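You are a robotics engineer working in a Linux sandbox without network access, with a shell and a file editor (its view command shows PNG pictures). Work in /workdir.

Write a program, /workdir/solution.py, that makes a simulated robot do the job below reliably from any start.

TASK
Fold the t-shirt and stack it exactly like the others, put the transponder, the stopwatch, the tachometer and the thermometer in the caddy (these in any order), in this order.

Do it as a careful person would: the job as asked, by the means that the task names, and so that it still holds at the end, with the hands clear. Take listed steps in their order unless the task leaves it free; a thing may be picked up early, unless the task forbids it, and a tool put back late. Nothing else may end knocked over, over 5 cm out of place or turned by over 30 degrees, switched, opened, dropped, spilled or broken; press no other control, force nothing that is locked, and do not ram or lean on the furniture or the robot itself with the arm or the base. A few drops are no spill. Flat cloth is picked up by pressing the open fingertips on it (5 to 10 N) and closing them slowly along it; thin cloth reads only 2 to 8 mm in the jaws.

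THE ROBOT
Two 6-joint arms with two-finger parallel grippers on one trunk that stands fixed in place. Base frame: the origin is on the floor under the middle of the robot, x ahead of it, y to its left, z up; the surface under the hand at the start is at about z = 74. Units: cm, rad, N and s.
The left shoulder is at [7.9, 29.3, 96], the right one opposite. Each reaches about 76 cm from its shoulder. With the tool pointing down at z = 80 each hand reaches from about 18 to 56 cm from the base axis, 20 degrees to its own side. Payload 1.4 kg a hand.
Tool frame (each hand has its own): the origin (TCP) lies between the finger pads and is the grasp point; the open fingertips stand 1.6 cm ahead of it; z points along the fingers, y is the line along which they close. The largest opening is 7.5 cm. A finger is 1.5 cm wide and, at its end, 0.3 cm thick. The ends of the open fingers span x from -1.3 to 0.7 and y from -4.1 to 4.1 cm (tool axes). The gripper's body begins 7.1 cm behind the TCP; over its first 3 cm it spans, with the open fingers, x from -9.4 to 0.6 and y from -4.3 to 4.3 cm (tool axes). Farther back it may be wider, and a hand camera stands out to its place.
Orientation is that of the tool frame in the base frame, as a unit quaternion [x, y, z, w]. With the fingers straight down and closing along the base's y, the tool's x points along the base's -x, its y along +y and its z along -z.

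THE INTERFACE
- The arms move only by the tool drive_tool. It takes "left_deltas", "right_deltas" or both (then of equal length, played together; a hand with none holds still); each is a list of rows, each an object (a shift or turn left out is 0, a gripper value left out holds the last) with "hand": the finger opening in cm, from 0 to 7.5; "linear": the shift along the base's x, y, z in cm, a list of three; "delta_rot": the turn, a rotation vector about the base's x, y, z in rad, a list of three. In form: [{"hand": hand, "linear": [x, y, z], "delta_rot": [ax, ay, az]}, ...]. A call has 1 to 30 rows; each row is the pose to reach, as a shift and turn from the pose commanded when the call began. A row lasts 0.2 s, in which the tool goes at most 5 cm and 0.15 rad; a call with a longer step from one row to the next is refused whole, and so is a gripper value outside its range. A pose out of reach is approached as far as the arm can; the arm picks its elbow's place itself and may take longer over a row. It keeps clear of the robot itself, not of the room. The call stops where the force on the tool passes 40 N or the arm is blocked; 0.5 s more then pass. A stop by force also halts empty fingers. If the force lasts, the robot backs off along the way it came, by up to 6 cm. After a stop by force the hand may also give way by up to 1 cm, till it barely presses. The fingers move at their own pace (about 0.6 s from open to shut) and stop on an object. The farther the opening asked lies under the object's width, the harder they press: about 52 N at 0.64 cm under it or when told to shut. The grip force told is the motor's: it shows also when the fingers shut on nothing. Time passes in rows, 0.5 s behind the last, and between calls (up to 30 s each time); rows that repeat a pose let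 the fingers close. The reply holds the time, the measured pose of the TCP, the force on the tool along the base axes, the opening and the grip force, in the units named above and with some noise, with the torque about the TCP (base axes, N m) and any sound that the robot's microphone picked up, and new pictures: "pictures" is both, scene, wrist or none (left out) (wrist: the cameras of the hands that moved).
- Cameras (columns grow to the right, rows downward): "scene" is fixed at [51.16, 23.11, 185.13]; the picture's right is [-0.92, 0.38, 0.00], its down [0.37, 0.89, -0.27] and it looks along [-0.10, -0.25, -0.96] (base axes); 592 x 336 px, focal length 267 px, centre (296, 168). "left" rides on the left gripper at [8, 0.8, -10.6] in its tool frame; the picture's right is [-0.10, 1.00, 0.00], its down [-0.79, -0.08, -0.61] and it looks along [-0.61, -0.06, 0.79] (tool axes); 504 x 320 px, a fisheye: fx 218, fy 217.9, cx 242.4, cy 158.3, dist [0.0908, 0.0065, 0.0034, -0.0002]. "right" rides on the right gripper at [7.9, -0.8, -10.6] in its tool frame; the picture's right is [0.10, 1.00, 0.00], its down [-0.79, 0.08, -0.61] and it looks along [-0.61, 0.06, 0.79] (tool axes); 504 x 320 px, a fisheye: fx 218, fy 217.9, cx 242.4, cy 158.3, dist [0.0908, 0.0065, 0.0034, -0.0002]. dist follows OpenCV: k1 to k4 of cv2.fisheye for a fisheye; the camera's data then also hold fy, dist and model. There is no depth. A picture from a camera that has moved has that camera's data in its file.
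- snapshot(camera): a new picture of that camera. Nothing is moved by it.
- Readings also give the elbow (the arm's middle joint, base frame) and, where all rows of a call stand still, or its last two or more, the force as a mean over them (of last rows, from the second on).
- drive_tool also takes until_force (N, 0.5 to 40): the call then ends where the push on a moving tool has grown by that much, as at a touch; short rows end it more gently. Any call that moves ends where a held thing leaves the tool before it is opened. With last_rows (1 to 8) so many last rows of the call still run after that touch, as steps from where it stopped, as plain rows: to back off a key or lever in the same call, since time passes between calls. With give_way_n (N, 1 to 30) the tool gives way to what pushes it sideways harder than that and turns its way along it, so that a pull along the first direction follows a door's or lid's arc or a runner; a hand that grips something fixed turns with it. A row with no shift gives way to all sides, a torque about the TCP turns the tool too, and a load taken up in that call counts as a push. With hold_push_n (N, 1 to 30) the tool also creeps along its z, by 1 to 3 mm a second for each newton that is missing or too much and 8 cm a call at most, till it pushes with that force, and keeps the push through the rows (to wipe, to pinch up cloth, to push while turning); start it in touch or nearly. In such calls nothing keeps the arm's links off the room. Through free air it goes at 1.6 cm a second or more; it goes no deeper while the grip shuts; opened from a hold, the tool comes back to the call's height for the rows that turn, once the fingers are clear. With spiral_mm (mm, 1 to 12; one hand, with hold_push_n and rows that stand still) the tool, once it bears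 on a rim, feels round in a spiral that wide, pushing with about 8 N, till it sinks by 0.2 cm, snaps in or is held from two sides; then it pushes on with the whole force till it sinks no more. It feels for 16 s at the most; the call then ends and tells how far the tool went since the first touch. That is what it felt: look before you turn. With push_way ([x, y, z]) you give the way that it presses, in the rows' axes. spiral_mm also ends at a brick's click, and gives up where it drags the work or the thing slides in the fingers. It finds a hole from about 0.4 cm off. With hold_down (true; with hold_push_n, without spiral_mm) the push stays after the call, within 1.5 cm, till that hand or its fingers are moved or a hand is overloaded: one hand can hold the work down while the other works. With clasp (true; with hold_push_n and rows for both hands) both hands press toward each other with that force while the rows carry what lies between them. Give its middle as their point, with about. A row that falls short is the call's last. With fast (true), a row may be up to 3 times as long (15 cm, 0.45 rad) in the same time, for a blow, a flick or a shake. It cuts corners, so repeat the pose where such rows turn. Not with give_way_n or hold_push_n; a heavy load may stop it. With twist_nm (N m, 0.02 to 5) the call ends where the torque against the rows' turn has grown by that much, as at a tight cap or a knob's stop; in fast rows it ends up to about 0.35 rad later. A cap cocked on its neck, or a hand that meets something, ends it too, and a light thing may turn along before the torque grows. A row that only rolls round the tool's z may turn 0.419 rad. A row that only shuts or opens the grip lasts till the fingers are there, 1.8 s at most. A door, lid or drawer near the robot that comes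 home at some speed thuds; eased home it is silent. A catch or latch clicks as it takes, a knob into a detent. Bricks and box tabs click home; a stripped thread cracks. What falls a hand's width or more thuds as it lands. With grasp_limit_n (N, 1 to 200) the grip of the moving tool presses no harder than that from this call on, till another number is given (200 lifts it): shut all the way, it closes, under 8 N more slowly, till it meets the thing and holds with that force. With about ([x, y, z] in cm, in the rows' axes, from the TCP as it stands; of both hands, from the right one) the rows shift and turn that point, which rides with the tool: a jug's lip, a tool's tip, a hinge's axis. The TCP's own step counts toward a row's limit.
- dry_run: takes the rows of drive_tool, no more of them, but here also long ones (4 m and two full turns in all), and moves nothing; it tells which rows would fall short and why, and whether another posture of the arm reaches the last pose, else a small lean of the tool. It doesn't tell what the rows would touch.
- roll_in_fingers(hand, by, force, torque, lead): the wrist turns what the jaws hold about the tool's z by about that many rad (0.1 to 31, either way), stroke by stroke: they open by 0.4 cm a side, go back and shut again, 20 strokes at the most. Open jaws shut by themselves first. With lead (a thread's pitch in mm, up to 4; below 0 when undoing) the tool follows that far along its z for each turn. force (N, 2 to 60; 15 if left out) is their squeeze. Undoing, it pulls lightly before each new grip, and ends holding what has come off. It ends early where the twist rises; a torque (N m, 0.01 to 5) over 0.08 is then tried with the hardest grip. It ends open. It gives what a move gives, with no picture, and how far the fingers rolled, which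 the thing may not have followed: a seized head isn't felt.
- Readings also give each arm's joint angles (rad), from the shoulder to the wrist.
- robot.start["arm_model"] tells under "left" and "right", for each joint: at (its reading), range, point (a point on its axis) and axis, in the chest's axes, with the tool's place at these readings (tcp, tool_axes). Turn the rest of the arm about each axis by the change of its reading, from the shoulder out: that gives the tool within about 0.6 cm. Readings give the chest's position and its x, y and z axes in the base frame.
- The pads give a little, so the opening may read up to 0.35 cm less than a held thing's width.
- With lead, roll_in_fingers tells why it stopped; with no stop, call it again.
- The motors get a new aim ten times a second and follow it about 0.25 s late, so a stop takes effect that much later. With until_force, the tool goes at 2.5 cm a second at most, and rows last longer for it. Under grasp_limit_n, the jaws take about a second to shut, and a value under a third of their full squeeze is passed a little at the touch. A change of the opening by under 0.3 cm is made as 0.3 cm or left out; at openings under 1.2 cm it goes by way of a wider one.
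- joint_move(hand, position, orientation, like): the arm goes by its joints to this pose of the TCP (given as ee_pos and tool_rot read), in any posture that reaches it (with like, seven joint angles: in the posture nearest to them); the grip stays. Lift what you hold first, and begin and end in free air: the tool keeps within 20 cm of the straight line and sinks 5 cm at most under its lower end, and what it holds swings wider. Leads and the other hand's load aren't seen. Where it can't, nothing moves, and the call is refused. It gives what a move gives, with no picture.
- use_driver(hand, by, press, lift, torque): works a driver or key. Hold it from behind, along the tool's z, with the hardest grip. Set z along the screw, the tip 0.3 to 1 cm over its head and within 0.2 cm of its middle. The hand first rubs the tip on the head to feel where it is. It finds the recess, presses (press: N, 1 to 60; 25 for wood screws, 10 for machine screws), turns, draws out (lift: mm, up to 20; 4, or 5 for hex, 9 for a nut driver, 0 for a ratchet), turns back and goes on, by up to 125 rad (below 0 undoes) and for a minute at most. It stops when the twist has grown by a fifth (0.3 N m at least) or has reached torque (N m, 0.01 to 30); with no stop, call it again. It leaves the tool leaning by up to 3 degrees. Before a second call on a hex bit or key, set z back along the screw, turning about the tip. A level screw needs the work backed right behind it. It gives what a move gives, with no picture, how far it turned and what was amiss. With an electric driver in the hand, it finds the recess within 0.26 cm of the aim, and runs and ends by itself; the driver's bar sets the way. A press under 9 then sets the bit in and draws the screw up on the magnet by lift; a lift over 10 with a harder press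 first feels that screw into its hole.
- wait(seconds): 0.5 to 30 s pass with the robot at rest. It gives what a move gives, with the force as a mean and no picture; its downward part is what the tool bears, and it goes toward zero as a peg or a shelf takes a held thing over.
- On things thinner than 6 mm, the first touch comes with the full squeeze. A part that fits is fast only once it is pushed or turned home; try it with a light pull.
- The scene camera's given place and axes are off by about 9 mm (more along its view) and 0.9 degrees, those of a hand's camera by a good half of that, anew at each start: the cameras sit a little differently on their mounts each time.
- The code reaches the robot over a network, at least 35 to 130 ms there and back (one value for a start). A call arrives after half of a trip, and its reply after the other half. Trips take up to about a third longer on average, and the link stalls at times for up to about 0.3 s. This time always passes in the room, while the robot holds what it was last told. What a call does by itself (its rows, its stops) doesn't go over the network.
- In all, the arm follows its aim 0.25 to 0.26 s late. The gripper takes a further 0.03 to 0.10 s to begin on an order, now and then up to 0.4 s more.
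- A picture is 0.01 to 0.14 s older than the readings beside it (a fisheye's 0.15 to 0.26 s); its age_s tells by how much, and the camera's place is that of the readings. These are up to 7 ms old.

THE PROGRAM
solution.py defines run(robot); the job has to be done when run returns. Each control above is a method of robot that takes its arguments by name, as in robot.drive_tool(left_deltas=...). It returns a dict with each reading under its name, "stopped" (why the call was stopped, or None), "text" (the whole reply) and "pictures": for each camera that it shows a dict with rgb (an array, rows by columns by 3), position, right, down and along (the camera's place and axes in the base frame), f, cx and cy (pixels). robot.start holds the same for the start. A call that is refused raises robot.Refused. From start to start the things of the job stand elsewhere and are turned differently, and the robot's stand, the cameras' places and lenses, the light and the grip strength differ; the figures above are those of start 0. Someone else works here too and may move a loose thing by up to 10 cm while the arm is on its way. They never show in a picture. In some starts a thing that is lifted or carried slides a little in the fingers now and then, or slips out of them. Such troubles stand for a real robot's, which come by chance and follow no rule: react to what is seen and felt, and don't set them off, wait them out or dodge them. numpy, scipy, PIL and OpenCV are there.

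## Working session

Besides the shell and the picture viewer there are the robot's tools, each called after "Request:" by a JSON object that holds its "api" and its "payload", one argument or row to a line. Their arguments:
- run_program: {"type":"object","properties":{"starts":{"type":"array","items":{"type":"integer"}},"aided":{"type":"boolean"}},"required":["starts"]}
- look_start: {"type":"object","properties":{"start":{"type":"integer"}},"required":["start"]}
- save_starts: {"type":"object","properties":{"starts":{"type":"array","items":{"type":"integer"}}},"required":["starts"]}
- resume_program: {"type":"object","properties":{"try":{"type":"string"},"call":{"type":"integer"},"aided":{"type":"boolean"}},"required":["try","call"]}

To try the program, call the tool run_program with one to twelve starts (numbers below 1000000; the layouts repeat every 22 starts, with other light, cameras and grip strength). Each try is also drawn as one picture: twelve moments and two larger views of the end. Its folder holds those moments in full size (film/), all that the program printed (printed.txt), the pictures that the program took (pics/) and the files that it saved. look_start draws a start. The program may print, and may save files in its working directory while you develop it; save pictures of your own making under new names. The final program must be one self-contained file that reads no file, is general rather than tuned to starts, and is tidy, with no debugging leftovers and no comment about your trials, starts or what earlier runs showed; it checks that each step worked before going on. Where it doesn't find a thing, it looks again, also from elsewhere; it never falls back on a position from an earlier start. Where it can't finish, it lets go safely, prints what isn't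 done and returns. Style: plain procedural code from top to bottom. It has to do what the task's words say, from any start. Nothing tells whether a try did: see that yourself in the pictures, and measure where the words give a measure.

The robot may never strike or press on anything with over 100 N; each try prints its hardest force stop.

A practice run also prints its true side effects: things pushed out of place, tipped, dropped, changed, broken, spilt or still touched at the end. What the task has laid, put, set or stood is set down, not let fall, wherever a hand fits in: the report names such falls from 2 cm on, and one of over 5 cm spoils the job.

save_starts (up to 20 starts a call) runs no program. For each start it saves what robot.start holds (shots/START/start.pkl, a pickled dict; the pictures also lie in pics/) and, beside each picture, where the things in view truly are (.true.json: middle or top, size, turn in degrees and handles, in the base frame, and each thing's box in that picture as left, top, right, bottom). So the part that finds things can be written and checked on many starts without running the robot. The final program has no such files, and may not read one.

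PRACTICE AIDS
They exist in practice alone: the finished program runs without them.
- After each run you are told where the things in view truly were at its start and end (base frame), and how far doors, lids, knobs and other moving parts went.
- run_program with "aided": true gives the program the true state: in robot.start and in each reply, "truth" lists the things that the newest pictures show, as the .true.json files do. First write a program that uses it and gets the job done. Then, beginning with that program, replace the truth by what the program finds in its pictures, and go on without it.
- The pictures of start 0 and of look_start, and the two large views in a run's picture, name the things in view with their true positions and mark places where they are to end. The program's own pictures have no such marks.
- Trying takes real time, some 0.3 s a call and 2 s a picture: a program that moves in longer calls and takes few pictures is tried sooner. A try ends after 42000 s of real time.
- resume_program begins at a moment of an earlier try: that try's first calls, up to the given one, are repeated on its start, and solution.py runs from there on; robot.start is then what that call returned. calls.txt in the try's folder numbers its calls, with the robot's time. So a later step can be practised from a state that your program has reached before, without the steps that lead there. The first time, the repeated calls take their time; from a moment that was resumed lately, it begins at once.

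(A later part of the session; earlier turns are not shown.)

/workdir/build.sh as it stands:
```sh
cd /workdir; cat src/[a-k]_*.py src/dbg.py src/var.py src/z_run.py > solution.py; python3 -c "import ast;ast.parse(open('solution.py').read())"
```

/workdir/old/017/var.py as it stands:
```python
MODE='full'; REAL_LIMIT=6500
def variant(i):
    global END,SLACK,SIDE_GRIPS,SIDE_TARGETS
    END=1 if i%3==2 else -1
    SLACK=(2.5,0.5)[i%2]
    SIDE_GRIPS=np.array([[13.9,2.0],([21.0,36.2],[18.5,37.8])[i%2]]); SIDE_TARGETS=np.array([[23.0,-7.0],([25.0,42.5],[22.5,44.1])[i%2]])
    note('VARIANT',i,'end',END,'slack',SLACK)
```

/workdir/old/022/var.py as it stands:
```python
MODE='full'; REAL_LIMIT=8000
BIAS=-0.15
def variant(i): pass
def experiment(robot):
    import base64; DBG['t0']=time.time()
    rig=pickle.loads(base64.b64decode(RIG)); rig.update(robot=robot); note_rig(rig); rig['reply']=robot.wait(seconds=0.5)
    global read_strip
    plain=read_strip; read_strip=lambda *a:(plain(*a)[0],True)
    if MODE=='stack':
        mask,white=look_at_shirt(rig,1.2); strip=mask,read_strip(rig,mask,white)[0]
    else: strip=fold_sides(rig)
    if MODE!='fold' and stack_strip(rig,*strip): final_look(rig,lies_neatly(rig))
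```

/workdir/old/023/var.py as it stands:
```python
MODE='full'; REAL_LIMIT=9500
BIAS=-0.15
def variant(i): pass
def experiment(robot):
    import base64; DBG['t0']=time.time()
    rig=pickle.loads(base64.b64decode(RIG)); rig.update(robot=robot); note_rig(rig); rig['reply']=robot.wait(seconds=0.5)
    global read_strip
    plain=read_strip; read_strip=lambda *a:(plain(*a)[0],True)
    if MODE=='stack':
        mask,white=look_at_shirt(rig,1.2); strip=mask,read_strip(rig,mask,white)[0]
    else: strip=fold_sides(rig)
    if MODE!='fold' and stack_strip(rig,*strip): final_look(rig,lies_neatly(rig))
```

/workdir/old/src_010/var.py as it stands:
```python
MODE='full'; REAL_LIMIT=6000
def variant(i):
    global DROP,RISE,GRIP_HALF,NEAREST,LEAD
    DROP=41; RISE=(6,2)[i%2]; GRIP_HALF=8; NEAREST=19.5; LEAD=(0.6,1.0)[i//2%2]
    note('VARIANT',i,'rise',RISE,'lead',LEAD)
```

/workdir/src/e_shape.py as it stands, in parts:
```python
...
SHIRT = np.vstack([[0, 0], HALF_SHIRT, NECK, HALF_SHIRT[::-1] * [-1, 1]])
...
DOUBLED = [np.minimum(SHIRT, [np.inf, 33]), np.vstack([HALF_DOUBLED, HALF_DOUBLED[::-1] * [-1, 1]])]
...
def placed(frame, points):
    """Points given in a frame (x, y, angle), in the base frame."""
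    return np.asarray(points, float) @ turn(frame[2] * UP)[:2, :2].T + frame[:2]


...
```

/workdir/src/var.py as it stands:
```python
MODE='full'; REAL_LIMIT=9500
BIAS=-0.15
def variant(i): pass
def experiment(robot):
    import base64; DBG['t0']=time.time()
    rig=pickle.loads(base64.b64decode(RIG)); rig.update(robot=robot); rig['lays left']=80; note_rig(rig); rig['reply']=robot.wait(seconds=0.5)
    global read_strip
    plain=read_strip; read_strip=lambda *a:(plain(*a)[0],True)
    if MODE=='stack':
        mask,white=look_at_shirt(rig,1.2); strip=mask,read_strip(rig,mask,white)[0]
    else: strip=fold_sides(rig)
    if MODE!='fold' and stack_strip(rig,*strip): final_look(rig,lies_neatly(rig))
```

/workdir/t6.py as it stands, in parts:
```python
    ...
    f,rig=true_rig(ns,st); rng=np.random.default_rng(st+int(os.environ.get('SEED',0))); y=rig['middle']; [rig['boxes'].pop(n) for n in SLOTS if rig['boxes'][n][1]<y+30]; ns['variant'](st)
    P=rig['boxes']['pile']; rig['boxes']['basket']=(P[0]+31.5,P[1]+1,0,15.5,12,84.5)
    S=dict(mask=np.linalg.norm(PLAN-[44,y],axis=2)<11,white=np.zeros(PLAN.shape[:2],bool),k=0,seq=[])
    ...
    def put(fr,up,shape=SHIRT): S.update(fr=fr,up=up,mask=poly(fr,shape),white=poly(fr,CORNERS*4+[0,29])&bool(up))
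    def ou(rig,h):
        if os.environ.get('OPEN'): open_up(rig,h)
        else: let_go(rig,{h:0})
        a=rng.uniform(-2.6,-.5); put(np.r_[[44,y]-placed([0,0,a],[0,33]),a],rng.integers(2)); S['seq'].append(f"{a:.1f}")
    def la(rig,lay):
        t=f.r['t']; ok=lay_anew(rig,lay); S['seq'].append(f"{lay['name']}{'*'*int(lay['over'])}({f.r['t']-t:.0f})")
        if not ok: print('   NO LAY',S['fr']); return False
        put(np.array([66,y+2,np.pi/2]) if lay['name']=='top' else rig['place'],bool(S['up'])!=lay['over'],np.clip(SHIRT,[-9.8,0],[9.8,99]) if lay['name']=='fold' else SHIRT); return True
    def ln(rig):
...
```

View /workdir/v/s1.png

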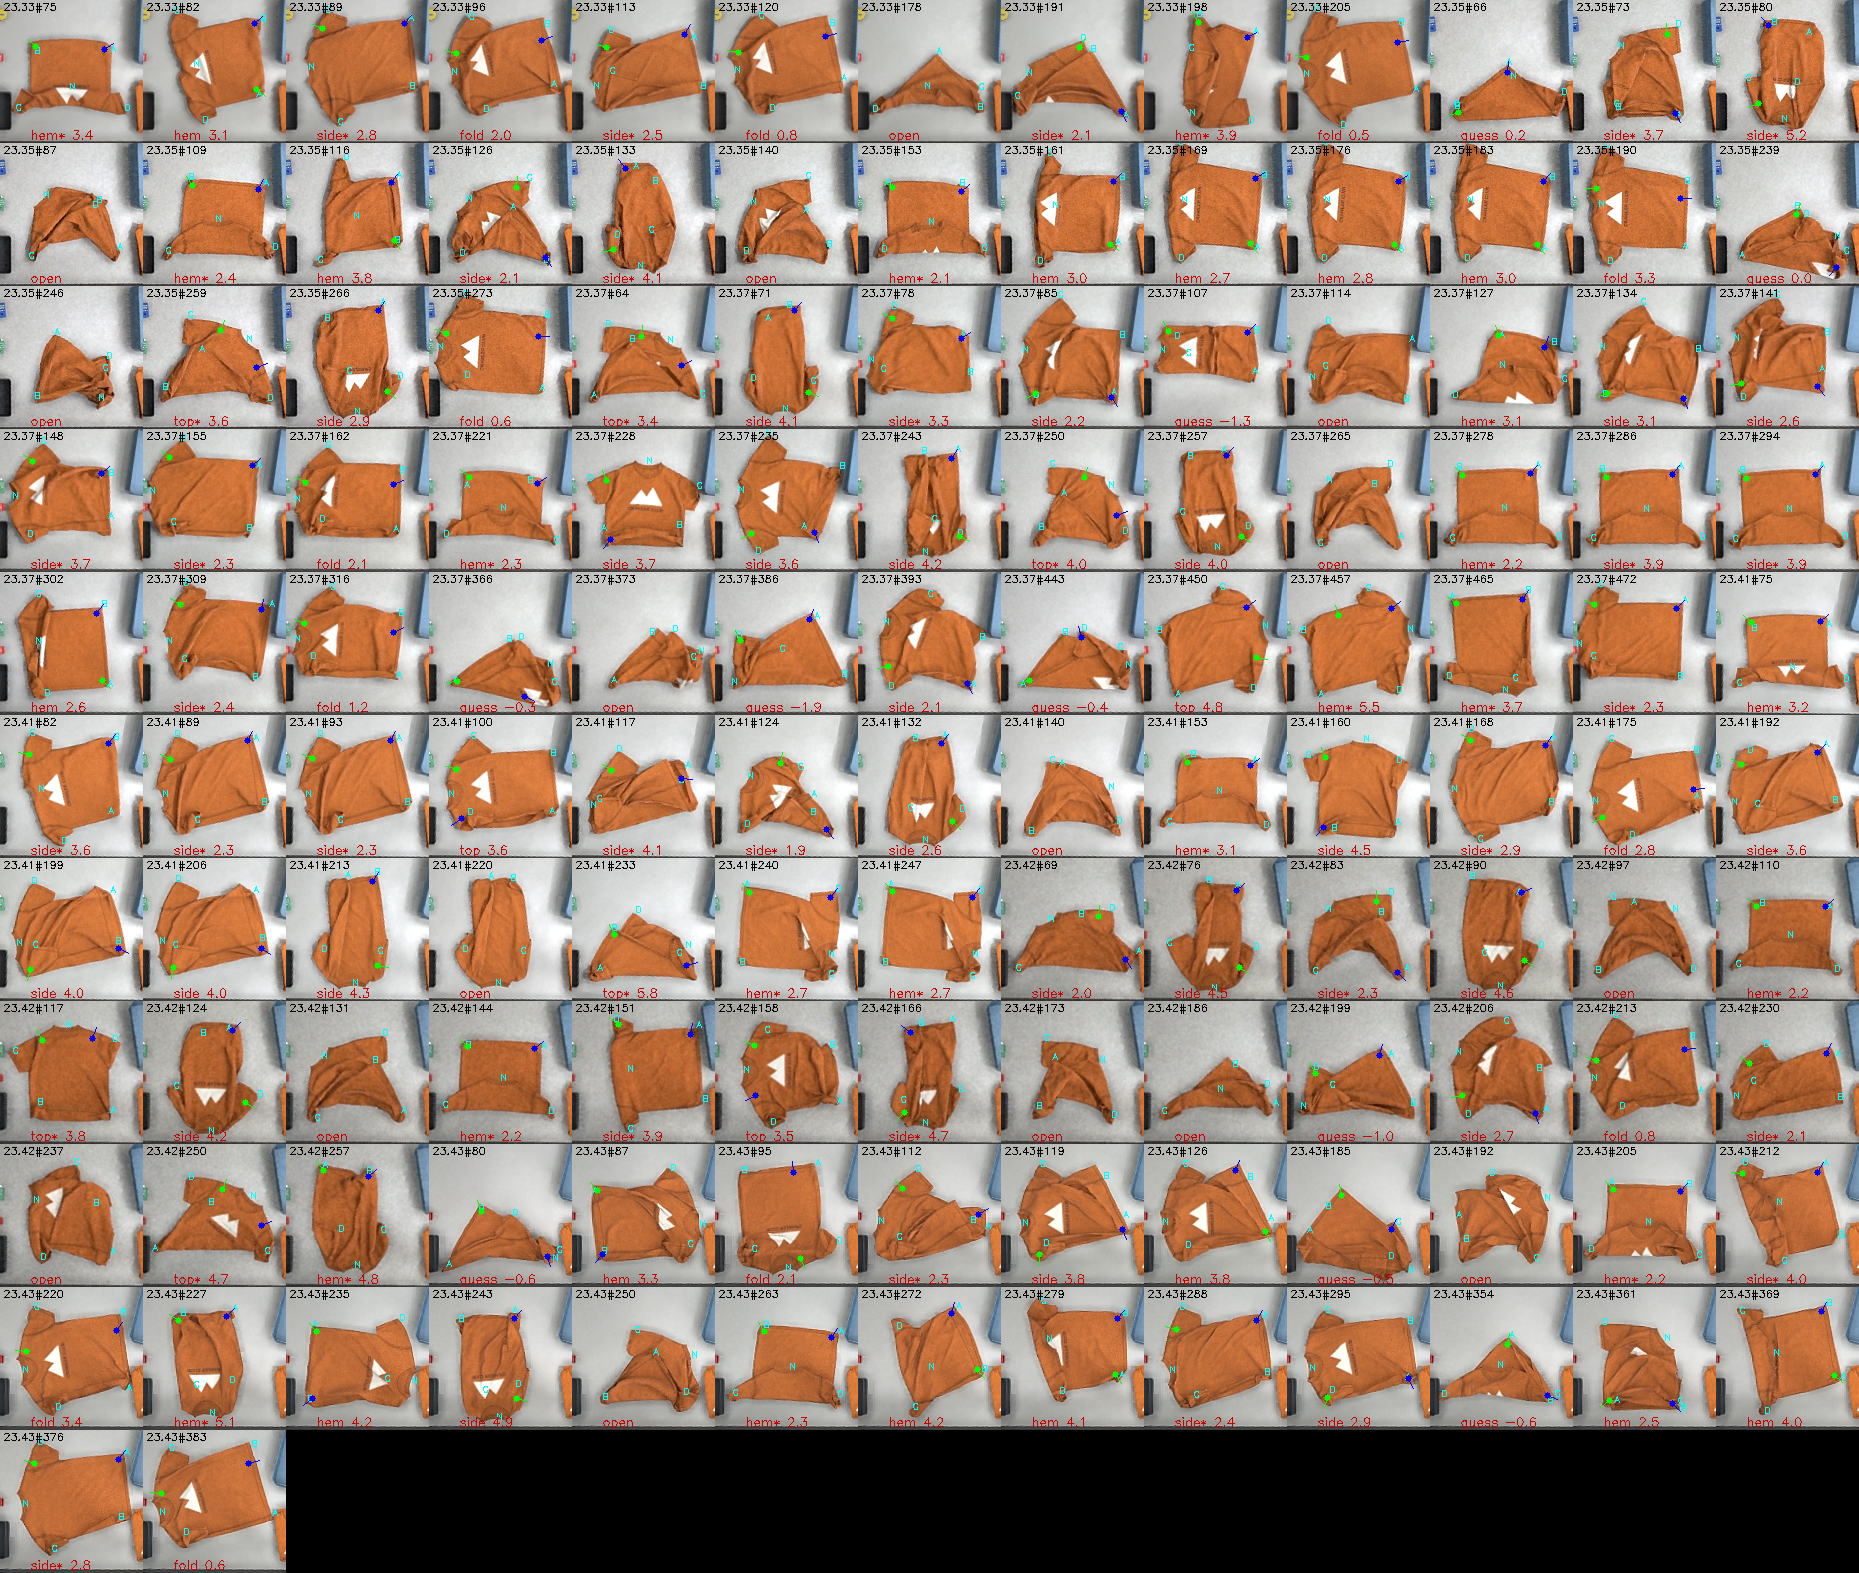

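```bash
cd /workdir; export OMP_NUM_THREADS=1; python - <<'E'
s=open('t6.py').read()
s=s.replace("P=rig['boxes']['pile'];","rig['lays left']=12; P=rig['boxes']['pile'];")
s=s.replace("if lay['name']=='top' else rig['place']","if lay['name']=='top' else np.array([24,y-2,-np.pi/2]) if lay['name']=='hem' else rig['place']")
s=s.replace("a=rng.uniform(-2.6,-.5); put(np.r_[[44,y]-placed([0,0,a],[0,33]),a],rng.integers(2))","a=rng.choice([np.pi/2,-np.pi/2])+rng.uniform(-.2,.2); put(np.r_[[44,y]-placed([0,0,a],[0,23]),a],rng.integers(2),DOUBLED[1] if a>0 else SHIRT)")
open('t6.py','w').write(s)
E
(timeout 550 python t6.py 0 1 2 3 4 5 > v/a.txt 2>&1 &) ; timeout 550 python t6.py 6 7 8 9 10 11 2>&1 | cut -c1-200; sleep 5; cut -c1-200 v/a.txt
```

```text
-- 6 middle 0.9 pile [ 32.  -37.2  -0.1]
   sim 141.4 cpu 6.7 1.5 hem*(14) side(15) side*(13) fold(13)
-- 7 middle 5.9 pile [ 30.  -32.2   0. ]
   sim 71.2 cpu 2.8 -1.4 fold(13)
-- 8 middle -4.1 pile [ 29.  -42.2   0. ]
   sim 94.0 cpu 4.4 -1.4 top*(14) fold(14)
-- 9 middle 5.5 pile [ 31.1 -33.   -0. ]
   sim 141.4 cpu 7.3 1.5 hem*(13) side(14) side*(14) fold(12)
-- 10 middle 14.0 pile [ 30.6 -21.    0.1]
   sim 76.0 cpu 3.3 -1.7 fold(16)
-- 11 middle -2.8 pile [ 29.7 -39.5  -0. ]
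   sim 96.4 cpu 4.0 1.6 hem*(14) fold(13)
-- 0 middle 3.1 pile [ 30.4 -32.9   0.1]
   sim 74.4 cpu 3.2 -1.7 fold(14)
-- 1 middle -2.8 pile [ 28.9 -39.5   0. ]
   sim 139.6 cpu 6.2 1.8 hem*(14) side(15) side*(12) fold(12)
-- 2 middle 0.7 pile [ 29.7 -37.7  -0. ]
   sim 94.4 cpu 5.1 -1.7 top*(13) fold(13)
-- 3 middle 5.6 pile [ 30.1 -32.8   0. ]
   sim 93.0 cpu 5.2 -1.7 top*(13) fold(13)
-- 4 middle -4.4 pile [ 30.1 -42.8   0. ]
   sim 71.0 cpu 3.7 -1.6 fold(13)
-- 5 middle 6.0 pile [ 37.8 -32.    0.1]
   sim 71.2 cpu 2.8 -1.4 fold(13)
```

```bash
cd /workdir; sh build.sh; mkdir -p old/024; cp src/*.py old/024/; df -h /workdir | tail -1; du -sh runs
```

```text
/dev/vda        252G  4.6G   77G   6% /
1.7G	runs
```

Request:
{"api": "run_program", "payload": {
  "starts": [45,46,47,48,49,50,51,52,53,54,55,56],
  "aided": true
}}

```text
start 45: the program ran to its end; ended at 852 s after 537 calls; force stops 0; side effects: none; picture: runs/024_start45/film.png
truly, at the start (base frame, cm): orange club t-shirt middle [42.1, -4.5, 77.5], its own corners (two of the hem, then the upper outer ends) [[50.2, -5.0, 74.2], [42.6, -6.8, 74.1], [40.4, 5.3, 74.1], [48.2, -11.8, 74.3]], the middle of its top edge [33.0, 0.8, 74.1], 17% lying open; transponder middle [51.3, 25.2, 74.8], turned -5.0 degrees; race caddy top [28.2, 31.7, 74.4], turned -90.0 degrees; stopwatch middle [44.9, 30.3, 74.8], turned 82.0 degrees; tachometer middle [53.6, 36.7, 74.9], turned -153.0 degrees; thermometer middle [60.6, 24.1, 74.9], turned 121.0 degrees; caddy middle [28.2, 31.7, 75.7], turned -90.0 degrees; folded club t-shirt middle [28.9, -39.5, 77.1], turned -89.0 degrees; folded club t-shirt middle [28.7, -40.3, 75.0], turned -92.0 degrees
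truly, at the end (base frame, cm): orange club t-shirt middle [42.2, 1.2, 74.8], its own corners (two of the hem, then the upper outer ends) [[36.7, -20.0, 74.2], [57.4, -15.4, 74.3], [59.3, 17.4, 74.9], [40.6, 13.0, 74.9]], the middle of its top edge [31.6, 19.8, 74.2], 68% lying open; transponder middle [31.8, 27.7, 75.2], turned 90.0 degrees; race caddy top [28.3, 31.7, 74.4], turned -90.0 degrees; stopwatch middle [25.5, 28.0, 75.2], turned 172.0 degrees; tachometer middle [25.2, 35.1, 75.3], turned 0.0 degrees; thermometer middle [31.6, 34.1, 75.3], turned -179.0 degrees; caddy middle [28.3, 31.7, 75.7], turned -90.0 degrees; folded club t-shirt middle [28.8, -39.7, 77.1], turned -89.0 degrees; folded club t-shirt middle [28.7, -40.4, 75.0], turned -92.0 degrees
truly, parts that move: bit case lid turns from 0 (shut) to 180 (open) degrees: 180 at the start, 180 to 180 on the way, 180 at the end
Not done: time

start 46: the program ran to its end; ended at 840 s after 548 calls; force stops 0; side effects: none; picture: runs/024_start46/film.png
truly, at the start (base frame, cm): orange club t-shirt middle [43.9, 2.5, 77.5], its own corners (two of the hem, then the upper outer ends) [[35.8, 3.0, 74.2], [43.4, 4.8, 74.1], [45.6, -7.3, 74.1], [37.8, 9.8, 74.3]], the middle of its top edge [53.0, -2.8, 74.1], 17% lying open; transponder middle [43.2, 30.4, 74.8], turned -109.0 degrees; race caddy top [28.2, 36.7, 74.4], turned -90.0 degrees; stopwatch middle [44.0, 40.7, 74.8], turned -36.0 degrees; tachometer middle [52.8, 39.0, 74.9], turned -1.0 degrees; thermometer middle [61.3, 30.1, 74.9], turned 45.0 degrees; caddy middle [28.2, 36.7, 75.7], turned -90.0 degrees; folded club t-shirt middle [29.7, -37.6, 77.1], turned -92.0 degrees; folded club t-shirt middle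 [29.4, -38.7, 75.0], turned -94.0 degrees
truly, at the end (base frame, cm): orange club t-shirt middle [46.8, -4.9, 74.7], its own corners (two of the hem, then the upper outer ends) [[34.0, 10.1, 76.8], [30.8, -14.7, 75.5], [56.6, -26.1, 75.0], [63.4, 16.7, 75.6]], the middle of its top edge [66.3, -10.7, 74.4], 78% lying open; transponder middle [32.4, 32.6, 75.2], turned -91.0 degrees; race caddy top [28.8, 36.7, 74.4], turned -91.0 degrees; stopwatch middle [26.4, 33.6, 75.2], turned 0.0 degrees; tachometer middle [25.6, 40.2, 75.3], turned -2.0 degrees; thermometer middle [31.7, 38.3, 75.3], turned 180.0 degrees; folded club t-shirt middle [29.7, -37.6, 77.1], turned -92.0 degrees; caddy middle [28.8, 36.7, 75.7], turned -91.0 degrees; folded club t-shirt middle [29.4, -38.7, 75.0], turned -94.0 degrees
truly, parts that move: bit case lid turns from 0 (shut) to 180 (open) degrees: 180 at the start, 180 to 180 on the way, 180 at the end
Not done: time

start 47: the program ran to its end; ended at 814 s after 533 calls; force stops 0; side effects: none; picture: runs/024_start47/film.png
truly, at the start (base frame, cm): orange club t-shirt middle [44.0, 5.3, 77.7], its own corners (two of the hem, then the upper outer ends) [[45.2, -1.5, 74.2], [42.2, 2.9, 74.2], [43.0, 16.3, 74.1], [50.3, 3.9, 74.5]], the middle of its top edge [44.7, 8.7, 79.8], 16% lying open; transponder middle [44.0, 33.5, 74.8], turned -105.0 degrees; race caddy top [28.2, 41.7, 74.4], turned -90.0 degrees; stopwatch middle [55.4, 50.1, 74.8], turned -87.0 degrees; tachometer middle [51.2, 43.2, 74.9], turned 72.0 degrees; thermometer middle [59.4, 32.2, 74.9], turned -13.0 degrees; caddy middle [28.2, 41.7, 75.7], turned -90.0 degrees; folded club t-shirt middle [30.1, -32.8, 77.1],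 turned -89.0 degrees; folded club t-shirt middle [29.9, -33.6, 75.0], turned -91.0 degrees
truly, at the end (base frame, cm): orange club t-shirt middle [43.3, 11.5, 74.7], its own corners (two of the hem, then the upper outer ends) [[38.5, -15.6, 75.4], [61.6, -7.5, 74.4], [62.6, 26.3, 75.1], [37.1, 23.8, 74.8]], the middle of its top edge [35.5, 31.8, 74.2], 79% lying open; transponder middle [32.2, 38.0, 75.2], turned -90.0 degrees; race caddy top [28.2, 41.7, 74.4], turned -90.0 degrees; stopwatch middle [25.4, 38.5, 75.2], turned 3.0 degrees; tachometer middle [25.0, 45.3, 75.3], turned -179.0 degrees; thermometer middle [31.4, 43.8, 75.3], turned 179.0 degrees; folded club t-shirt middle [30.1, -32.8, 77.1], turned -89.0 degrees; folded club t-shirt middle [29.9, -33.6, 75.0], turned -91.0 degrees; caddy middle [28.2, 41.7, 75.7], turned -90.0 degrees
truly, parts that move: bit case lid turns from 0 (shut) to 180 (open) degrees: 180 at the start, 180 to 180 on the way, 180 at the end
Not done: time

start 48: the program ran to its end; ended at 499 s after 343 calls; force stops 0; side effects: none; picture: runs/024_start48/film.png
truly, at the start (base frame, cm): orange club t-shirt middle [44.0, -4.7, 77.7], its own corners (two of the hem, then the upper outer ends) [[45.2, -11.5, 74.2], [42.2, -7.1, 74.2], [43.0, 6.3, 74.1], [50.3, -6.1, 74.5]], the middle of its top edge [44.7, -1.3, 79.8], 16% lying open; transponder middle [64.3, 21.9, 74.8], turned -147.0 degrees; race caddy top [28.2, 31.7, 74.4], turned -90.0 degrees; stopwatch middle [55.1, 39.6, 74.8], turned -80.0 degrees; tachometer middle [42.2, 31.2, 74.9], turned -6.0 degrees; thermometer middle [48.8, 25.7, 74.9], turned -32.0 degrees; caddy middle [28.2, 31.7, 75.7], turned -90.0 degrees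; folded club t-shirt middle [30.1, -42.8, 77.1], turned -89.0 degrees; folded club t-shirt middle [29.9, -43.6, 75.0], turned -91.0 degrees
truly, at the end (base frame, cm): orange club t-shirt middle [27.5, -41.0, 80.0], its own corners (two of the hem, then the upper outer ends) [[35.3, -40.1, 79.8], [32.7, -40.8, 79.2], [35.6, -43.8, 78.2], [32.2, -41.0, 80.5]], the middle of its top edge [41.5, -39.7, 78.3], 26% lying open; transponder middle [32.5, 28.0, 75.2], turned -90.0 degrees; race caddy top [28.3, 31.7, 74.4], turned -90.0 degrees; stopwatch middle [26.1, 28.3, 75.2], turned 13.0 degrees; tachometer middle [25.7, 35.0, 75.3], turned -1.0 degrees; thermometer middle [32.0, 34.7, 75.3], turned -1.0 degrees; caddy middle [28.3, 31.7, 75.7], turned -90.0 degrees; folded club t-shirt middle [30.1, -42.8, 77.1], turned -89.0 degrees
truly, parts that move: bit case lid turns from 0 (shut) to 180 (open) degrees: 180 at the start, 180 to 180 on the way, 180 at the end

start 49: the program ran to its end; ended at 676 s after 453 calls; force stops 0; side effects: none; picture: runs/024_start49/film.png
truly, at the start (base frame, cm): orange club t-shirt middle [47.0, 7.7, 77.7], its own corners (two of the hem, then the upper outer ends) [[45.8, 14.5, 74.2], [48.8, 10.0, 74.2], [48.0, -3.3, 74.1], [40.7, 9.1, 74.5]], the middle of its top edge [46.3, 4.3, 79.8], 17% lying open; transponder middle [46.2, 33.2, 74.8], turned -71.0 degrees; race caddy top [33.2, 41.7, 74.4], turned -90.0 degrees; stopwatch middle [59.9, 41.8, 74.8], turned 97.0 degrees; tachometer middle [47.4, 55.3, 74.9], turned 98.0 degrees; thermometer middle [57.7, 32.3, 74.9], turned -62.0 degrees; caddy middle [33.2, 41.7, 75.7], turned -90.0 degrees; folded club t-shirt middle [37.8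, -32.0, 77.1], turned -87.0 degrees; folded club t-shirt middle [37.7, -32.6, 75.0], turned -90.0 degrees
truly, at the end (base frame, cm): orange club t-shirt middle [37.3, -33.0, 79.9], its own corners (two of the hem, then the upper outer ends) [[45.0, -22.9, 78.3], [48.0, -42.1, 77.3], [40.5, -34.2, 79.0], [41.7, -31.5, 80.1]], the middle of its top edge [49.4, -37.7, 78.3], 29% lying open; transponder middle [36.6, 38.1, 75.2], turned 90.0 degrees; race caddy top [33.2, 41.7, 74.4], turned -90.0 degrees; stopwatch middle [30.3, 38.5, 75.2], turned -173.0 degrees; tachometer middle [29.7, 45.7, 75.3], turned -180.0 degrees; thermometer middle [36.1, 44.9, 75.3], turned -1.0 degrees; folded club t-shirt middle [37.8, -32.0, 77.1], turned -87.0 degrees; folded club t-shirt middle [37.7, -32.6, 75.0], turned -90.0 degrees; caddy middle [33.2, 41.7, 75.7], turned -90.0 degrees
truly, parts that move: bit case lid turns from 0 (shut) to 180 (open) degrees: 180 at the start, 180 to 180 on the way, 180 at the end

start 50: the program ran to its end; ended at 886 s after 583 calls; force stops 0; side effects: none; picture: runs/024_start50/film.png
truly, at the start (base frame, cm): orange club t-shirt middle [44.0, 0.3, 77.7], its own corners (two of the hem, then the upper outer ends) [[45.2, -6.5, 74.2], [42.2, -2.0, 74.2], [43.0, 11.3, 74.1], [50.3, -1.1, 74.5]], the middle of its top edge [44.7, 3.7, 79.8], 16% lying open; transponder middle [43.3, 28.9, 74.8], turned 20.0 degrees; race caddy top [28.2, 36.7, 74.4], turned -90.0 degrees; stopwatch middle [53.9, 34.3, 74.8], turned 107.0 degrees; tachometer middle [62.2, 32.8, 74.9], turned -78.0 degrees; thermometer middle [51.7, 26.2, 74.9], turned 130.0 degrees; caddy middle [28.2, 36.7, 75.7], turned -90.0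 degrees; folded club t-shirt middle [32.0, -37.2, 77.1], turned -94.0 degrees; folded club t-shirt middle [31.7, -38.4, 75.0], turned -96.0 degrees
truly, at the end (base frame, cm): orange club t-shirt middle [43.7, 3.1, 75.2], its own corners (two of the hem, then the upper outer ends) [[44.2, -21.2, 74.2], [53.0, -16.9, 74.4], [53.2, 7.7, 77.1], [38.1, 7.8, 74.1]], the middle of its top edge [40.4, 18.9, 74.7], 65% lying open; transponder middle [31.7, 32.6, 75.2], turned 91.0 degrees; race caddy top [28.2, 36.7, 74.4], turned -90.0 degrees; stopwatch middle [25.3, 33.5, 75.2], turned 179.0 degrees; tachometer middle [24.8, 40.9, 75.3], turned 0.0 degrees; thermometer middle [31.5, 38.3, 75.3], turned -179.0 degrees; folded club t-shirt middle [32.5, -36.7, 77.1], turned -97.0 degrees; caddy middle [28.2, 36.7, 75.7], turned -90.0 degrees; folded club t-shirt middle [32.1, -38.2, 75.0], turned -99.0 degrees
truly, parts that move: bit case lid turns from 0 (shut) to 180 (open) degrees: 180 at the start, 180 to 180 on the way, 180 at the end
Not done: time

start 51: the program ran to its end; ended at 731 s after 491 calls; force stops 0; side effects: none; picture: runs/024_start51/film.png
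truly, at the start (base frame, cm): orange club t-shirt middle [44.0, 5.3, 77.7], its own corners (two of the hem, then the upper outer ends) [[45.2, -1.5, 74.2], [42.2, 2.9, 74.2], [43.0, 16.3, 74.1], [50.3, 3.9, 74.5]], the middle of its top edge [44.7, 8.7, 79.8], 16% lying open; transponder middle [41.6, 33.3, 74.8], turned -40.0 degrees; race caddy top [28.2, 41.7, 74.4], turned -90.0 degrees; stopwatch middle [50.6, 48.0, 74.8], turned 93.0 degrees; tachometer middle [49.8, 37.8, 74.9], turned -80.0 degrees; thermometer middle [53.9, 29.7, 74.9], turned 82.0 degrees; caddy middle [28.2, 41.7, 75.7], turned -90.0 degrees; folded club t-shirt middle [29.9, -32.2, 77.1], turned -88.0 degrees; folded club t-shirt middle [29.7, -33.0, 75.0], turned -91.0 degrees
truly, at the end (base frame, cm): orange club t-shirt middle [35.2, 12.0, 75.8], its own corners (two of the hem, then the upper outer ends) [[15.3, 14.9, 74.2], [18.5, 17.8, 74.7], [42.9, 0.5, 74.1], [45.3, 14.6, 74.1]], the middle of its top edge [50.8, 1.0, 76.0], 32% lying open; transponder middle [31.6, 37.7, 75.2], turned 89.0 degrees; race caddy top [28.2, 41.7, 74.4], turned -90.0 degrees; stopwatch middle [25.5, 38.6, 75.2], turned 178.0 degrees; tachometer middle [24.8, 45.2, 75.3], turned -1.0 degrees; thermometer middle [31.0, 43.5, 75.3], turned 180.0 degrees; folded club t-shirt middle [29.9, -32.2, 77.1], turned -88.0 degrees; folded club t-shirt middle [29.7, -33.0, 75.0], turned -91.0 degrees; caddy middle [28.2, 41.7, 75.7], turned -90.0 degrees
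truly, parts that move: bit case lid turns from 0 (shut) to 180 (open) degrees: 180 at the start, 180 to 180 on the way, 180 at the end
Not done: time

start 52: the program ran to its end; ended at 624 s after 441 calls; force stops 0; side effects: none; picture: runs/024_start52/film.png
truly, at the start (base frame, cm): orange club t-shirt middle [42.0, -2.3, 77.7], its own corners (two of the hem, then the upper outer ends) [[40.8, 4.5, 74.2], [43.8, 0.0, 74.2], [43.0, -13.3, 74.1], [35.7, -0.9, 74.5]], the middle of its top edge [41.3, -5.7, 79.8], 17% lying open; transponder middle [53.3, 21.9, 74.8], turned 101.0 degrees; race caddy top [28.2, 31.7, 74.4], turned -90.0 degrees; stopwatch middle [47.3, 41.0, 74.8], turned -34.0 degrees; tachometer middle [47.1, 32.0, 74.9], turned 1.0 degrees; thermometer middle [62.6, 22.6, 74.9], turned 158.0 degrees; caddy middle [28.2, 31.7, 75.7], turned -90.0 degrees; folded club t-shirt middle [29.0, -42.2, 77.1], turned -88.0 degrees; folded club t-shirt middle [28.8, -43.0, 75.0], turned -91.0 degrees
truly, at the end (base frame, cm): orange club t-shirt middle [29.7, -43.2, 79.9], its own corners (two of the hem, then the upper outer ends) [[40.8, -35.9, 78.7], [36.3, -48.4, 78.6], [35.4, -42.8, 79.9], [34.8, -43.6, 78.7]], the middle of its top edge [41.5, -42.3, 77.6], 28% lying open; transponder middle [31.0, 28.3, 75.2], turned -89.0 degrees; race caddy top [28.1, 31.7, 74.4], turned -90.0 degrees; stopwatch middle [25.0, 28.7, 75.2], turned -11.0 degrees; tachometer middle [25.0, 35.0, 75.3], turned 1.0 degrees; thermometer middle [31.0, 35.0, 75.3], turned 1.0 degrees; caddy middle [28.1, 31.7, 75.7], turned -90.0 degrees; folded club t-shirt middle [29.0, -42.2, 77.1], turned -88.0 degrees; folded club t-shirt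 middle [28.8, -43.0, 75.0], turned -91.0 degrees
truly, parts that move: bit case lid turns from 0 (shut) to 180 (open) degrees: 180 at the start, 180 to 180 on the way, 180 at the end

start 53: the program ran to its end; ended at 863 s after 566 calls; force stops 0; side effects: none; picture: runs/024_start53/film.png
truly, at the start (base frame, cm): orange club t-shirt middle [42.0, 7.7, 77.7], its own corners (two of the hem, then the upper outer ends) [[40.8, 14.5, 74.2], [43.8, 10.0, 74.2], [43.0, -3.3, 74.1], [35.7, 9.1, 74.5]], the middle of its top edge [41.3, 4.3, 79.8], 17% lying open; transponder middle [47.8, 36.0, 74.8], turned -71.0 degrees; race caddy top [28.2, 41.7, 74.4], turned -90.0 degrees; stopwatch middle [43.4, 45.5, 74.8], turned -99.0 degrees; tachometer middle [43.8, 53.5, 74.9], turned -145.0 degrees; thermometer middle [61.8, 34.0, 74.9], turned 114.0 degrees; caddy middle [28.2, 41.7, 75.7], turned -90.0 degrees; folded club t-shirt middle [31.1, -33.0, 77.1], turned -91.0 degrees; folded club t-shirt middle [30.8, -33.9, 75.0], turned -93.0 degrees
truly, at the end (base frame, cm): orange club t-shirt middle [30.3, -32.8, 79.8], its own corners (two of the hem, then the upper outer ends) [[38.4, -23.7, 80.0], [35.0, -41.4, 78.3], [36.5, -34.9, 78.7], [33.8, -25.0, 79.7]], the middle of its top edge [42.9, -32.4, 78.2], 30% lying open; transponder middle [32.3, 37.7, 75.2], turned 91.0 degrees; race caddy top [28.2, 41.7, 74.4], turned -90.0 degrees; stopwatch middle [25.7, 38.6, 75.2], turned 11.0 degrees; tachometer middle [25.2, 45.4, 75.3], turned 1.0 degrees; thermometer middle [31.5, 43.4, 75.3], turned -179.0 degrees; folded club t-shirt middle [31.1, -33.0, 77.1], turned -91.0 degrees; folded club t-shirt middle [30.8, -33.9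, 75.0], turned -93.0 degrees; caddy middle [28.2, 41.7, 75.7], turned -90.0 degrees
truly, parts that move: bit case lid turns from 0 (shut) to 180 (open) degrees: 180 at the start, 180 to 180 on the way, 180 at the end

start 54: the program ran to its end; ended at 1035 s after 676 calls; force stops 0; side effects: none; picture: runs/024_start54/film.png
truly, at the start (base frame, cm): orange club t-shirt middle [43.9, 12.5, 77.5], its own corners (two of the hem, then the upper outer ends) [[35.8, 13.0, 74.2], [43.4, 14.8, 74.1], [45.6, 2.7, 74.1], [37.8, 19.8, 74.3]], the middle of its top edge [53.0, 7.2, 74.1], 17% lying open; transponder middle [43.1, 40.7, 74.8], turned -5.0 degrees; race caddy top [28.2, 46.7, 74.4], turned -90.0 degrees; stopwatch middle [44.0, 50.7, 74.8], turned -44.0 degrees; tachometer middle [66.3, 47.5, 74.9], turned 44.0 degrees; thermometer middle [52.0, 36.0, 74.9], turned -164.0 degrees; caddy middle [28.2, 46.7, 75.7], turned -90.0 degrees; folded club t-shirt middle [30.6, -21.0, 77.1], turned -87.0 degrees; folded club t-shirt middle [30.6, -21.6, 75.0], turned -89.0 degrees
truly, at the end (base frame, cm): orange club t-shirt middle [44.0, 12.9, 74.8], its own corners (two of the hem, then the upper outer ends) [[46.3, 41.9, 74.7], [30.8, 28.4, 75.8], [24.3, -1.9, 75.0], [66.3, 14.9, 74.7]], the middle of its top edge [48.3, 1.7, 74.2], 73% lying open; transponder middle [31.4, 42.6, 75.2], turned 89.0 degrees; race caddy top [27.4, 46.7, 74.4], turned -90.0 degrees; stopwatch middle [24.7, 43.5, 75.2], turned 1.0 degrees; tachometer middle [24.3, 50.3, 75.3], turned 180.0 degrees; thermometer middle [30.7, 49.1, 75.3], turned -1.0 degrees; folded club t-shirt middle [30.8, -21.3, 77.1], turned -88.0 degrees; folded club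 t-shirt middle [30.6, -21.6, 75.0], turned -89.0 degrees; caddy middle [27.4, 46.7, 75.7], turned -90.0 degrees
truly, parts that move: bit case lid turns from 0 (shut) to 180 (open) degrees: 180 at the start, 180 to 180 on the way, 180 at the end
Not done: time

start 55: the program ran to its end; ended at 871 s after 558 calls; force stops 0; side effects: none; picture: runs/024_start55/film.png
truly, at the start (base frame, cm): orange club t-shirt middle [42.1, -4.5, 77.5], its own corners (two of the hem, then the upper outer ends) [[50.2, -5.0, 74.2], [42.6, -6.8, 74.1], [40.4, 5.3, 74.1], [48.2, -11.8, 74.3]], the middle of its top edge [33.0, 0.8, 74.1], 17% lying open; transponder middle [51.3, 21.9, 74.8], turned 65.0 degrees; race caddy top [28.2, 31.7, 74.4], turned -90.0 degrees; stopwatch middle [69.4, 28.3, 74.8], turned 88.0 degrees; tachometer middle [43.7, 43.1, 74.9], turned 36.0 degrees; thermometer middle [59.5, 22.5, 74.9], turned -110.0 degrees; caddy middle [28.2, 31.7, 75.7], turned -90.0 degrees; folded club t-shirt middle [29.7, -39.5, 77.1], turned -91.0 degrees; folded club t-shirt middle [29.5, -40.5, 75.0], turned -94.0 degrees
truly, at the end (base frame, cm): orange club t-shirt middle [46.6, 2.3, 74.5], its own corners (two of the hem, then the upper outer ends) [[36.0, -24.7, 76.9], [66.4, -18.4, 74.2], [66.6, 17.5, 74.1], [30.1, 11.9, 75.1]], the middle of its top edge [40.3, 23.2, 74.2], 91% lying open; transponder middle [31.5, 28.4, 75.2], turned 88.0 degrees; race caddy top [28.2, 31.8, 74.4], turned -90.0 degrees; stopwatch middle [25.1, 28.7, 75.2], turned 176.0 degrees; tachometer middle [25.3, 35.5, 75.3], turned -179.0 degrees; thermometer middle [31.7, 35.0, 75.3], turned 1.0 degrees; caddy middle [28.2, 31.8, 75.7],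 turned -90.0 degrees; folded club t-shirt middle [29.7, -39.5, 77.1], turned -91.0 degrees; folded club t-shirt middle [29.5, -40.5, 75.0], turned -94.0 degrees
truly, parts that move: bit case lid turns from 0 (shut) to 180 (open) degrees: 180 at the start, 180 to 180 on the way, 180 at the end
Not done: time

start 56: the program ran to its end; ended at 775 s after 564 calls; force stops 0; side effects: club tee is still touched; picture: runs/024_start56/film.png
truly, at the start (base frame, cm): orange club t-shirt middle [42.0, 2.7, 77.7], its own corners (two of the hem, then the upper outer ends) [[40.8, 9.5, 74.2], [43.8, 5.0, 74.2], [43.0, -8.3, 74.1], [35.7, 4.1, 74.5]], the middle of its top edge [41.3, -0.7, 79.8], 17% lying open; transponder middle [45.9, 30.0, 74.8], turned -88.0 degrees; race caddy top [28.2, 36.7, 74.4], turned -90.0 degrees; stopwatch middle [44.7, 37.9, 74.8], turned 149.0 degrees; tachometer middle [66.9, 32.7, 74.9], turned -13.0 degrees; thermometer middle [53.4, 23.9, 74.9], turned -122.0 degrees; caddy middle [28.2, 36.7, 75.7], turned -90.0 degrees; folded club t-shirt middle [30.1, -33.9, 77.1], turned -85.0 degrees; folded club t-shirt middle [30.3, -34.5, 75.0], turned -88.0 degrees
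truly, at the end (base frame, cm): orange club t-shirt middle [35.2, -8.7, 79.5], its own corners (two of the hem, then the upper outer ends) [[31.2, -6.6, 77.7], [20.7, -16.2, 99.9], [33.9, -14.5, 76.0], [46.7, -2.6, 74.1]], the middle of its top edge [44.0, -0.7, 74.2], 29% lying open; transponder middle [31.3, 32.6, 75.2], turned 87.0 degrees; race caddy top [28.0, 36.7, 74.4], turned -90.0 degrees; stopwatch middle [25.1, 32.6, 75.2], turned 179.0 degrees; tachometer middle [23.3, 40.0, 75.3], turned -1.0 degrees; thermometer middle [30.2, 39.4, 75.3], turned -2.0 degrees; folded club t-shirt middle [30.1, -33.9, 77.1], turned -85.0 degrees; folded club t-shirt middle [30.3, -34.5, 75.0], turned -88.0 degrees; caddy middle [28.0, 36.7, 75.7], turned -90.0 degrees
truly, parts that move: bit case lid turns from 0 (shut) to 180 (open) degrees: 180 at the start, 180 to 180 on the way, 180 at the end
Not done: time
```

```bash
cd /workdir; export OMP_NUM_THREADS=1; python summ.py 024 45 46 47 48 49 50 51 52 53 54 55 56
```

```text
45 : |#53 a6.0 A280 L48 |#66 a4.1 A1095 GUESS |#73 a2.0 A1454U SIDE* |#82 a0.3 A1488 SIDE* |#89 a0.2 A1668U FOLD |#99 STRIP JUTS [0.9 2.4 0.6] PRINT [0.5 0.1] 62 END False L35 L54 |#148 a4.0 A1023U TOP* |#155 a1.7 A1473 SIDE |#162 a0.2 A1597 SIDE* |#169 a0.3 A1572U FOLD |#179 STRIP a0.2 A917U SIDE |#186 a0.2 A1198U SIDE* |#193 a0.1 A1577 SIDE* |#200 a0.2 A1447U FOLD |#210 STRIP a0.2 A979U HEM |#218 a4.6 A899U GUESS |#225 a5.7 A1018U SIDE* |#233 a6.1 A1358 SIDE* |#240 a0.3 A1298U TOP |#248 a1.6 A1453U FOLD |#258 STRIP a0.1 A919U SIDE t=None real=9888
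46 : |#51 a2.9 A257 L49 |#64 a5.4 A820 GUESS |#71 a0.1 A1165 SIDE* |#78 a0.0 A1248 SIDE* |#85 a5.9 A1216U SIDE |#92 a0.4 A1172U FOLD |#102 STRIP a0.0 A813 SIDE* |#109 a6.3 A1183 SIDE* |#116 a6.3 A1319U SIDE |#123 a6.3 A1362U FOLD |#133 STRIP a0.0 A797 SIDE* |#140 a6.3 A1194 SIDE* |#147 a5.8 A1302U TOP |#155 a1.9 A1374U HEM* |#162 a4.4 A1263 SIDE |#169 a5.0 A1214 TOP* |#176 a1.8 A1358U HEM* |#183 a4.6 A1510 HEM |#190 a4.6 A1484 SIDE |#197 a6.2 A1659 SIDE* |#204 a0.0 A1588U FOLD |#214 STRIP JUTS [2.5 0.5 0.6] PRINT [ 0.6 -0.6] 67 END False L33 L54 |#263 a1.6 A1163 HEM* t=None real=9688
47 : #35!set_down/touch_down: the left forearm leant on something, up to 10 N, stopped in row 6 (le #36!set_aside/set_down: the left forearm leant on something, up to 7 N #37!set_down/touch_down: the left forearm leant on something, up to 12 N, stopped in row 7 (le #38!set_aside/set_down: the left forearm leant on something, up to 13 N #39!set_down/touch_down: the left forearm leant on something, up to 16 N, stopped in row 6 (le |#59 a3.3 A266 L42 L46 |#81 a1.5 A549 L49 |#94 a1.6 A993 GUESS |#101 a6.0 A1218U TOP |#109 a1.4 A1459U FOLD |#116 a1.4 A1450U FOLD |#123 a1.4 A1437U SIDE |#130 a0.3 A1460U FOLD |#140 STRIP JUTS [1.6 2.2 0.2] PRINT [-0.1  1.3] 64 END False L33 L54 |#189 a1.6 A1028 HEM* |#196 a4.7 A1224U TOP* |#203 a1.6 A1286 SIDE |#210 a0.3 A1507 SIDE* |#217 a0.3 A1295U HEM |#225 a4.7 A1441U FOLD |#235 STRIP a0.2 A824U SIDE |#242 a0.3 A1307U FOLD |#254 STRIP a0.2 A928U SIDE t=None real=9793
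48 : #48!set_aside/open_and_rise: "left hand : row 1 (row 1: the arm cant take that pose from this post |#65 a2.5 A266 L47 |#78 a5.9 A773 GUESS |#85 a5.9 A1273 TOP* |#92 a1.4 A1379 HEM* |#99 a4.6 A1489 HEM |#106 a4.7 A1508 SIDE |#113 a0.2 A1642 SIDE* |#120 a0.2 A1563U FOLD |#130 STRIP JUTS [1.6 0.4 0.1] PRINT [-0.9 -0.8] 60 END True  t=None real=5676
49 : |#52 a2.5 A264 L51 |#65 a1.6 A861 GUESS |#72 a2.0 A1282 HEM* |#79 a4.6 A1328U SIDE |#86 a0.0 A1338U SIDE |#93 a0.0 A1339U SIDE |#100 a6.2 A1345U FOLD |#110 STRIP a0.1 A876U HEM |#118 a4.6 A934U GUESS |#126 a1.6 A766 L54 |#139 a1.5 A1152 HEM* |#146 a4.8 A1395U SIDE |#153 a6.2 A1462U SIDE |#160 a0.1 A1500U HEM |#168 a4.6 A1292U FOLD |#178 STRIP JUTS [0.1 1.9 0.1] PRINT [ 1.5 -1.7] 68 END True  t=None real=7980
50 : #38!make_room/take_instrument: stopped in row 4 (left hand): the held thing left the tool #40!overview/withdraw: stopped in row 9 (left hand): the arm was blocked |#71 a2.5 A266 L39 L46 |#93 a5.9 A911U GUESS |#100 a5.4 A948 SIDE* |#108 a6.0 A1153U SIDE* |#115 a0.2 A1462 SIDE* |#122 a0.1 A1370U FOLD |#132 STRIP a0.1 A767 SIDE* |#139 a0.3 A1202 SIDE |#146 a0.3 A1202 SIDE |#153 a0.1 A1157 HEM |#161 a4.8 A1113 HEM |#168 a4.7 A1176 HEM |#175 a4.7 A1139 HEM |#182 a4.7 A1189 HEM |#189 a4.8 A1168 HEM |#196 a4.6 A1206 HEM |#203 a4.8 A1230 SIDE |#210 a0.2 A1166 SIDE* |#217 a0.1 A1094 HEM |#225 a4.7 A1084 HEM |#232 a4.8 A1116 HEM |#239 a4.7 A1160 SIDE* |#247 a0.3 A1170 SIDE* |#254 a0.2 A1080 SIDE* t=None real=9500
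51 : |#52 a3.2 A279 L42 L48 |#74 a1.6 A515 L50 |#87 a6.2 A909 GUESS |#94 a6.0 A1350U SIDE |#101 a0.2 A1472U HEM |#109 a4.8 A1379U HEM |#116 a4.8 A1436U FOLD |#130 STRIP a0.2 A850 SIDE* |#137 a0.2 A892 GUESS |#144 a0.7 A1086 L54 |#157 a1.6 A782 GUESS |#164 a1.6 A912 L54 |#177 a1.7 A759 GUESS |#184 a1.5 A549 L52 |#197 a2.8 A394 L36 L54 |#219 a1.6 A721 GUESS |#226 a4.1 A1026 L51 t=None real=8691
52 : |#62 a0.3 A297 L48 |#75 a4.2 A1006 SIDE |#83 a6.2 A1397U HEM |#91 a4.9 A1442U SIDE |#98 a6.2 A1602U FOLD |#108 STRIP JUTS [0.2 2.1 2. ] PRINT [ 3.6 -2.4] 69 END False L46 |#148 a5.5 A777 GUESS |#155 a5.6 A787 L54 |#168 a5.3 A1000 GUESS |#175 a6.0 A1584U SIDE |#182 a6.2 A1670U FOLD |#192 STRIP JUTS [0.8 2.2 1.4] PRINT [ 2.1 -2. ] 87 END True  t=None real=7932
53 : |#60 a2.5 A263 L47 |#73 a4.2 A957 SIDE |#80 a0.0 A1421U FOLD |#90 STRIP a0.0 A803U HEM |#98 a4.7 A821U GUESS |#105 a4.7 A834U L50 |#119 a1.6 A732 GUESS |#126 a5.5 A1125U L53 |#139 a1.6 A794 GUESS |#146 a5.9 A1413 SIDE* |#153 a0.1 A1380U FOLD |#163 STRIP a0.0 A820 SIDE* |#170 a0.2 A1201 SIDE* |#177 a6.3 A1146U TOP |#185 a1.5 A1320U TOP |#192 a1.6 A1444U SIDE |#199 a0.0 A1512U FOLD |#209 STRIP a0.1 A796 SIDE* |#216 a0.1 A1210 SIDE* |#223 a0.1 A1513U FOLD |#233 STRIP JUTS [0.8 1.5 0.3] PRINT [ 2.3 -2.3] 81 END True  t=None real=9549
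54 : |#69 a1.8 A247 L54 |#82 a5.3 A850 SIDE* |#89 a6.0 A1485 SIDE* |#96 a6.2 A1399U HEM |#104 a4.6 A1401U HEM |#111 a4.7 A1547U FOLD |#121 STRIP a6.2 A924 SIDE* |#128 a6.2 A953 SIDE* |#135 a6.2 A1572U FOLD |#145 STRIP #153!pinch_middle/pinch: stopped in row 6 (left hand): the held thing left the tool |#157 a1.4 A778U GUESS |#164 a6.2 A1074 SIDE* |#171 a6.2 A1517U FOLD |#181 STRIP #189!pinch_middle/pinch: stopped in row 6 (left hand): the held thing left the tool |#193 a1.4 A899 GUESS |#200 a0.1 A1015 L54 |#214 a5.5 A1002 SIDE* |#221 a6.1 A1005 SIDE* |#228 a6.2 A1429U SIDE |#235 a6.2 A1500U FOLD |#245 STRIP a6.2 A950U SIDE |#252 a6.2 A1095 SIDE* |#259 a6.2 A1570 SIDE* |#266 a6.2 A1565U FOLD |#276 STRIP JUTS [0.3 2.5 0.4] PRINT [ 1.1 -3.2] 88 END False L47 |#317 a1.5 A786 GUESS t=None real=10632
55 : |#53 a4.8 A280 L47 |#66 a4.1 A1087 TOP* |#73 a1.4 A1186 HEM* |#80 a4.7 A1575 SIDE |#88 a0.2 A1769 SIDE* |#95 a0.1 A1605U FOLD |#105 STRIP a0.2 A971U SIDE |#112 a0.1 A1081 SIDE* |#119 a0.2 A1664 SIDE* |#126 a0.2 A1521U FOLD |#136 STRIP JUTS [ 1.1  2.6 -0.4] PRINT [ 0.  -2.6] 68 END False L30 L53 |#185 a1.6 A1032U GUESS |#192 a1.1 A1385 HEM* |#200 a1.1 A1394 HEM* |#207 a1.1 A1394 HEM* |#214 a1.1 A1399 SIDE |#221 a0.2 A1334 SIDE* |#228 a0.1 A1519U FOLD |#238 STRIP a0.2 A806 SIDE* |#245 a0.3 A1316 SIDE* t=None real=9506
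56 : |#77 a0.2 A277 L49 |#90 a4.2 A1000 SIDE |#97 a6.1 A1147U TOP |#105 a1.5 A1222U SIDE |#112 a6.3 A1599U FOLD |#122 STRIP #130!pinch_middle/pinch: stopped in row 6 (left hand): the held thing left the tool |#134 a1.5 A792U GUESS |#141 a6.2 A1102 SIDE* |#148 a6.2 A1542U FOLD |#158 STRIP JUTS [3.8 0.3 2.4] PRINT [ 2.2 -1.5] 65 END False L34 L49 |#207 a5.4 A953U SIDE* |#215 a5.9 A1208 SIDE |#222 a0.2 A1395 SIDE* |#229 a0.1 A1508U FOLD |#239 STRIP JUTS [2.  1.5 1.6] PRINT [3.7 0.5] 63 END False L50 |#283 a2.5 A437 L53 t=None real=9590
```

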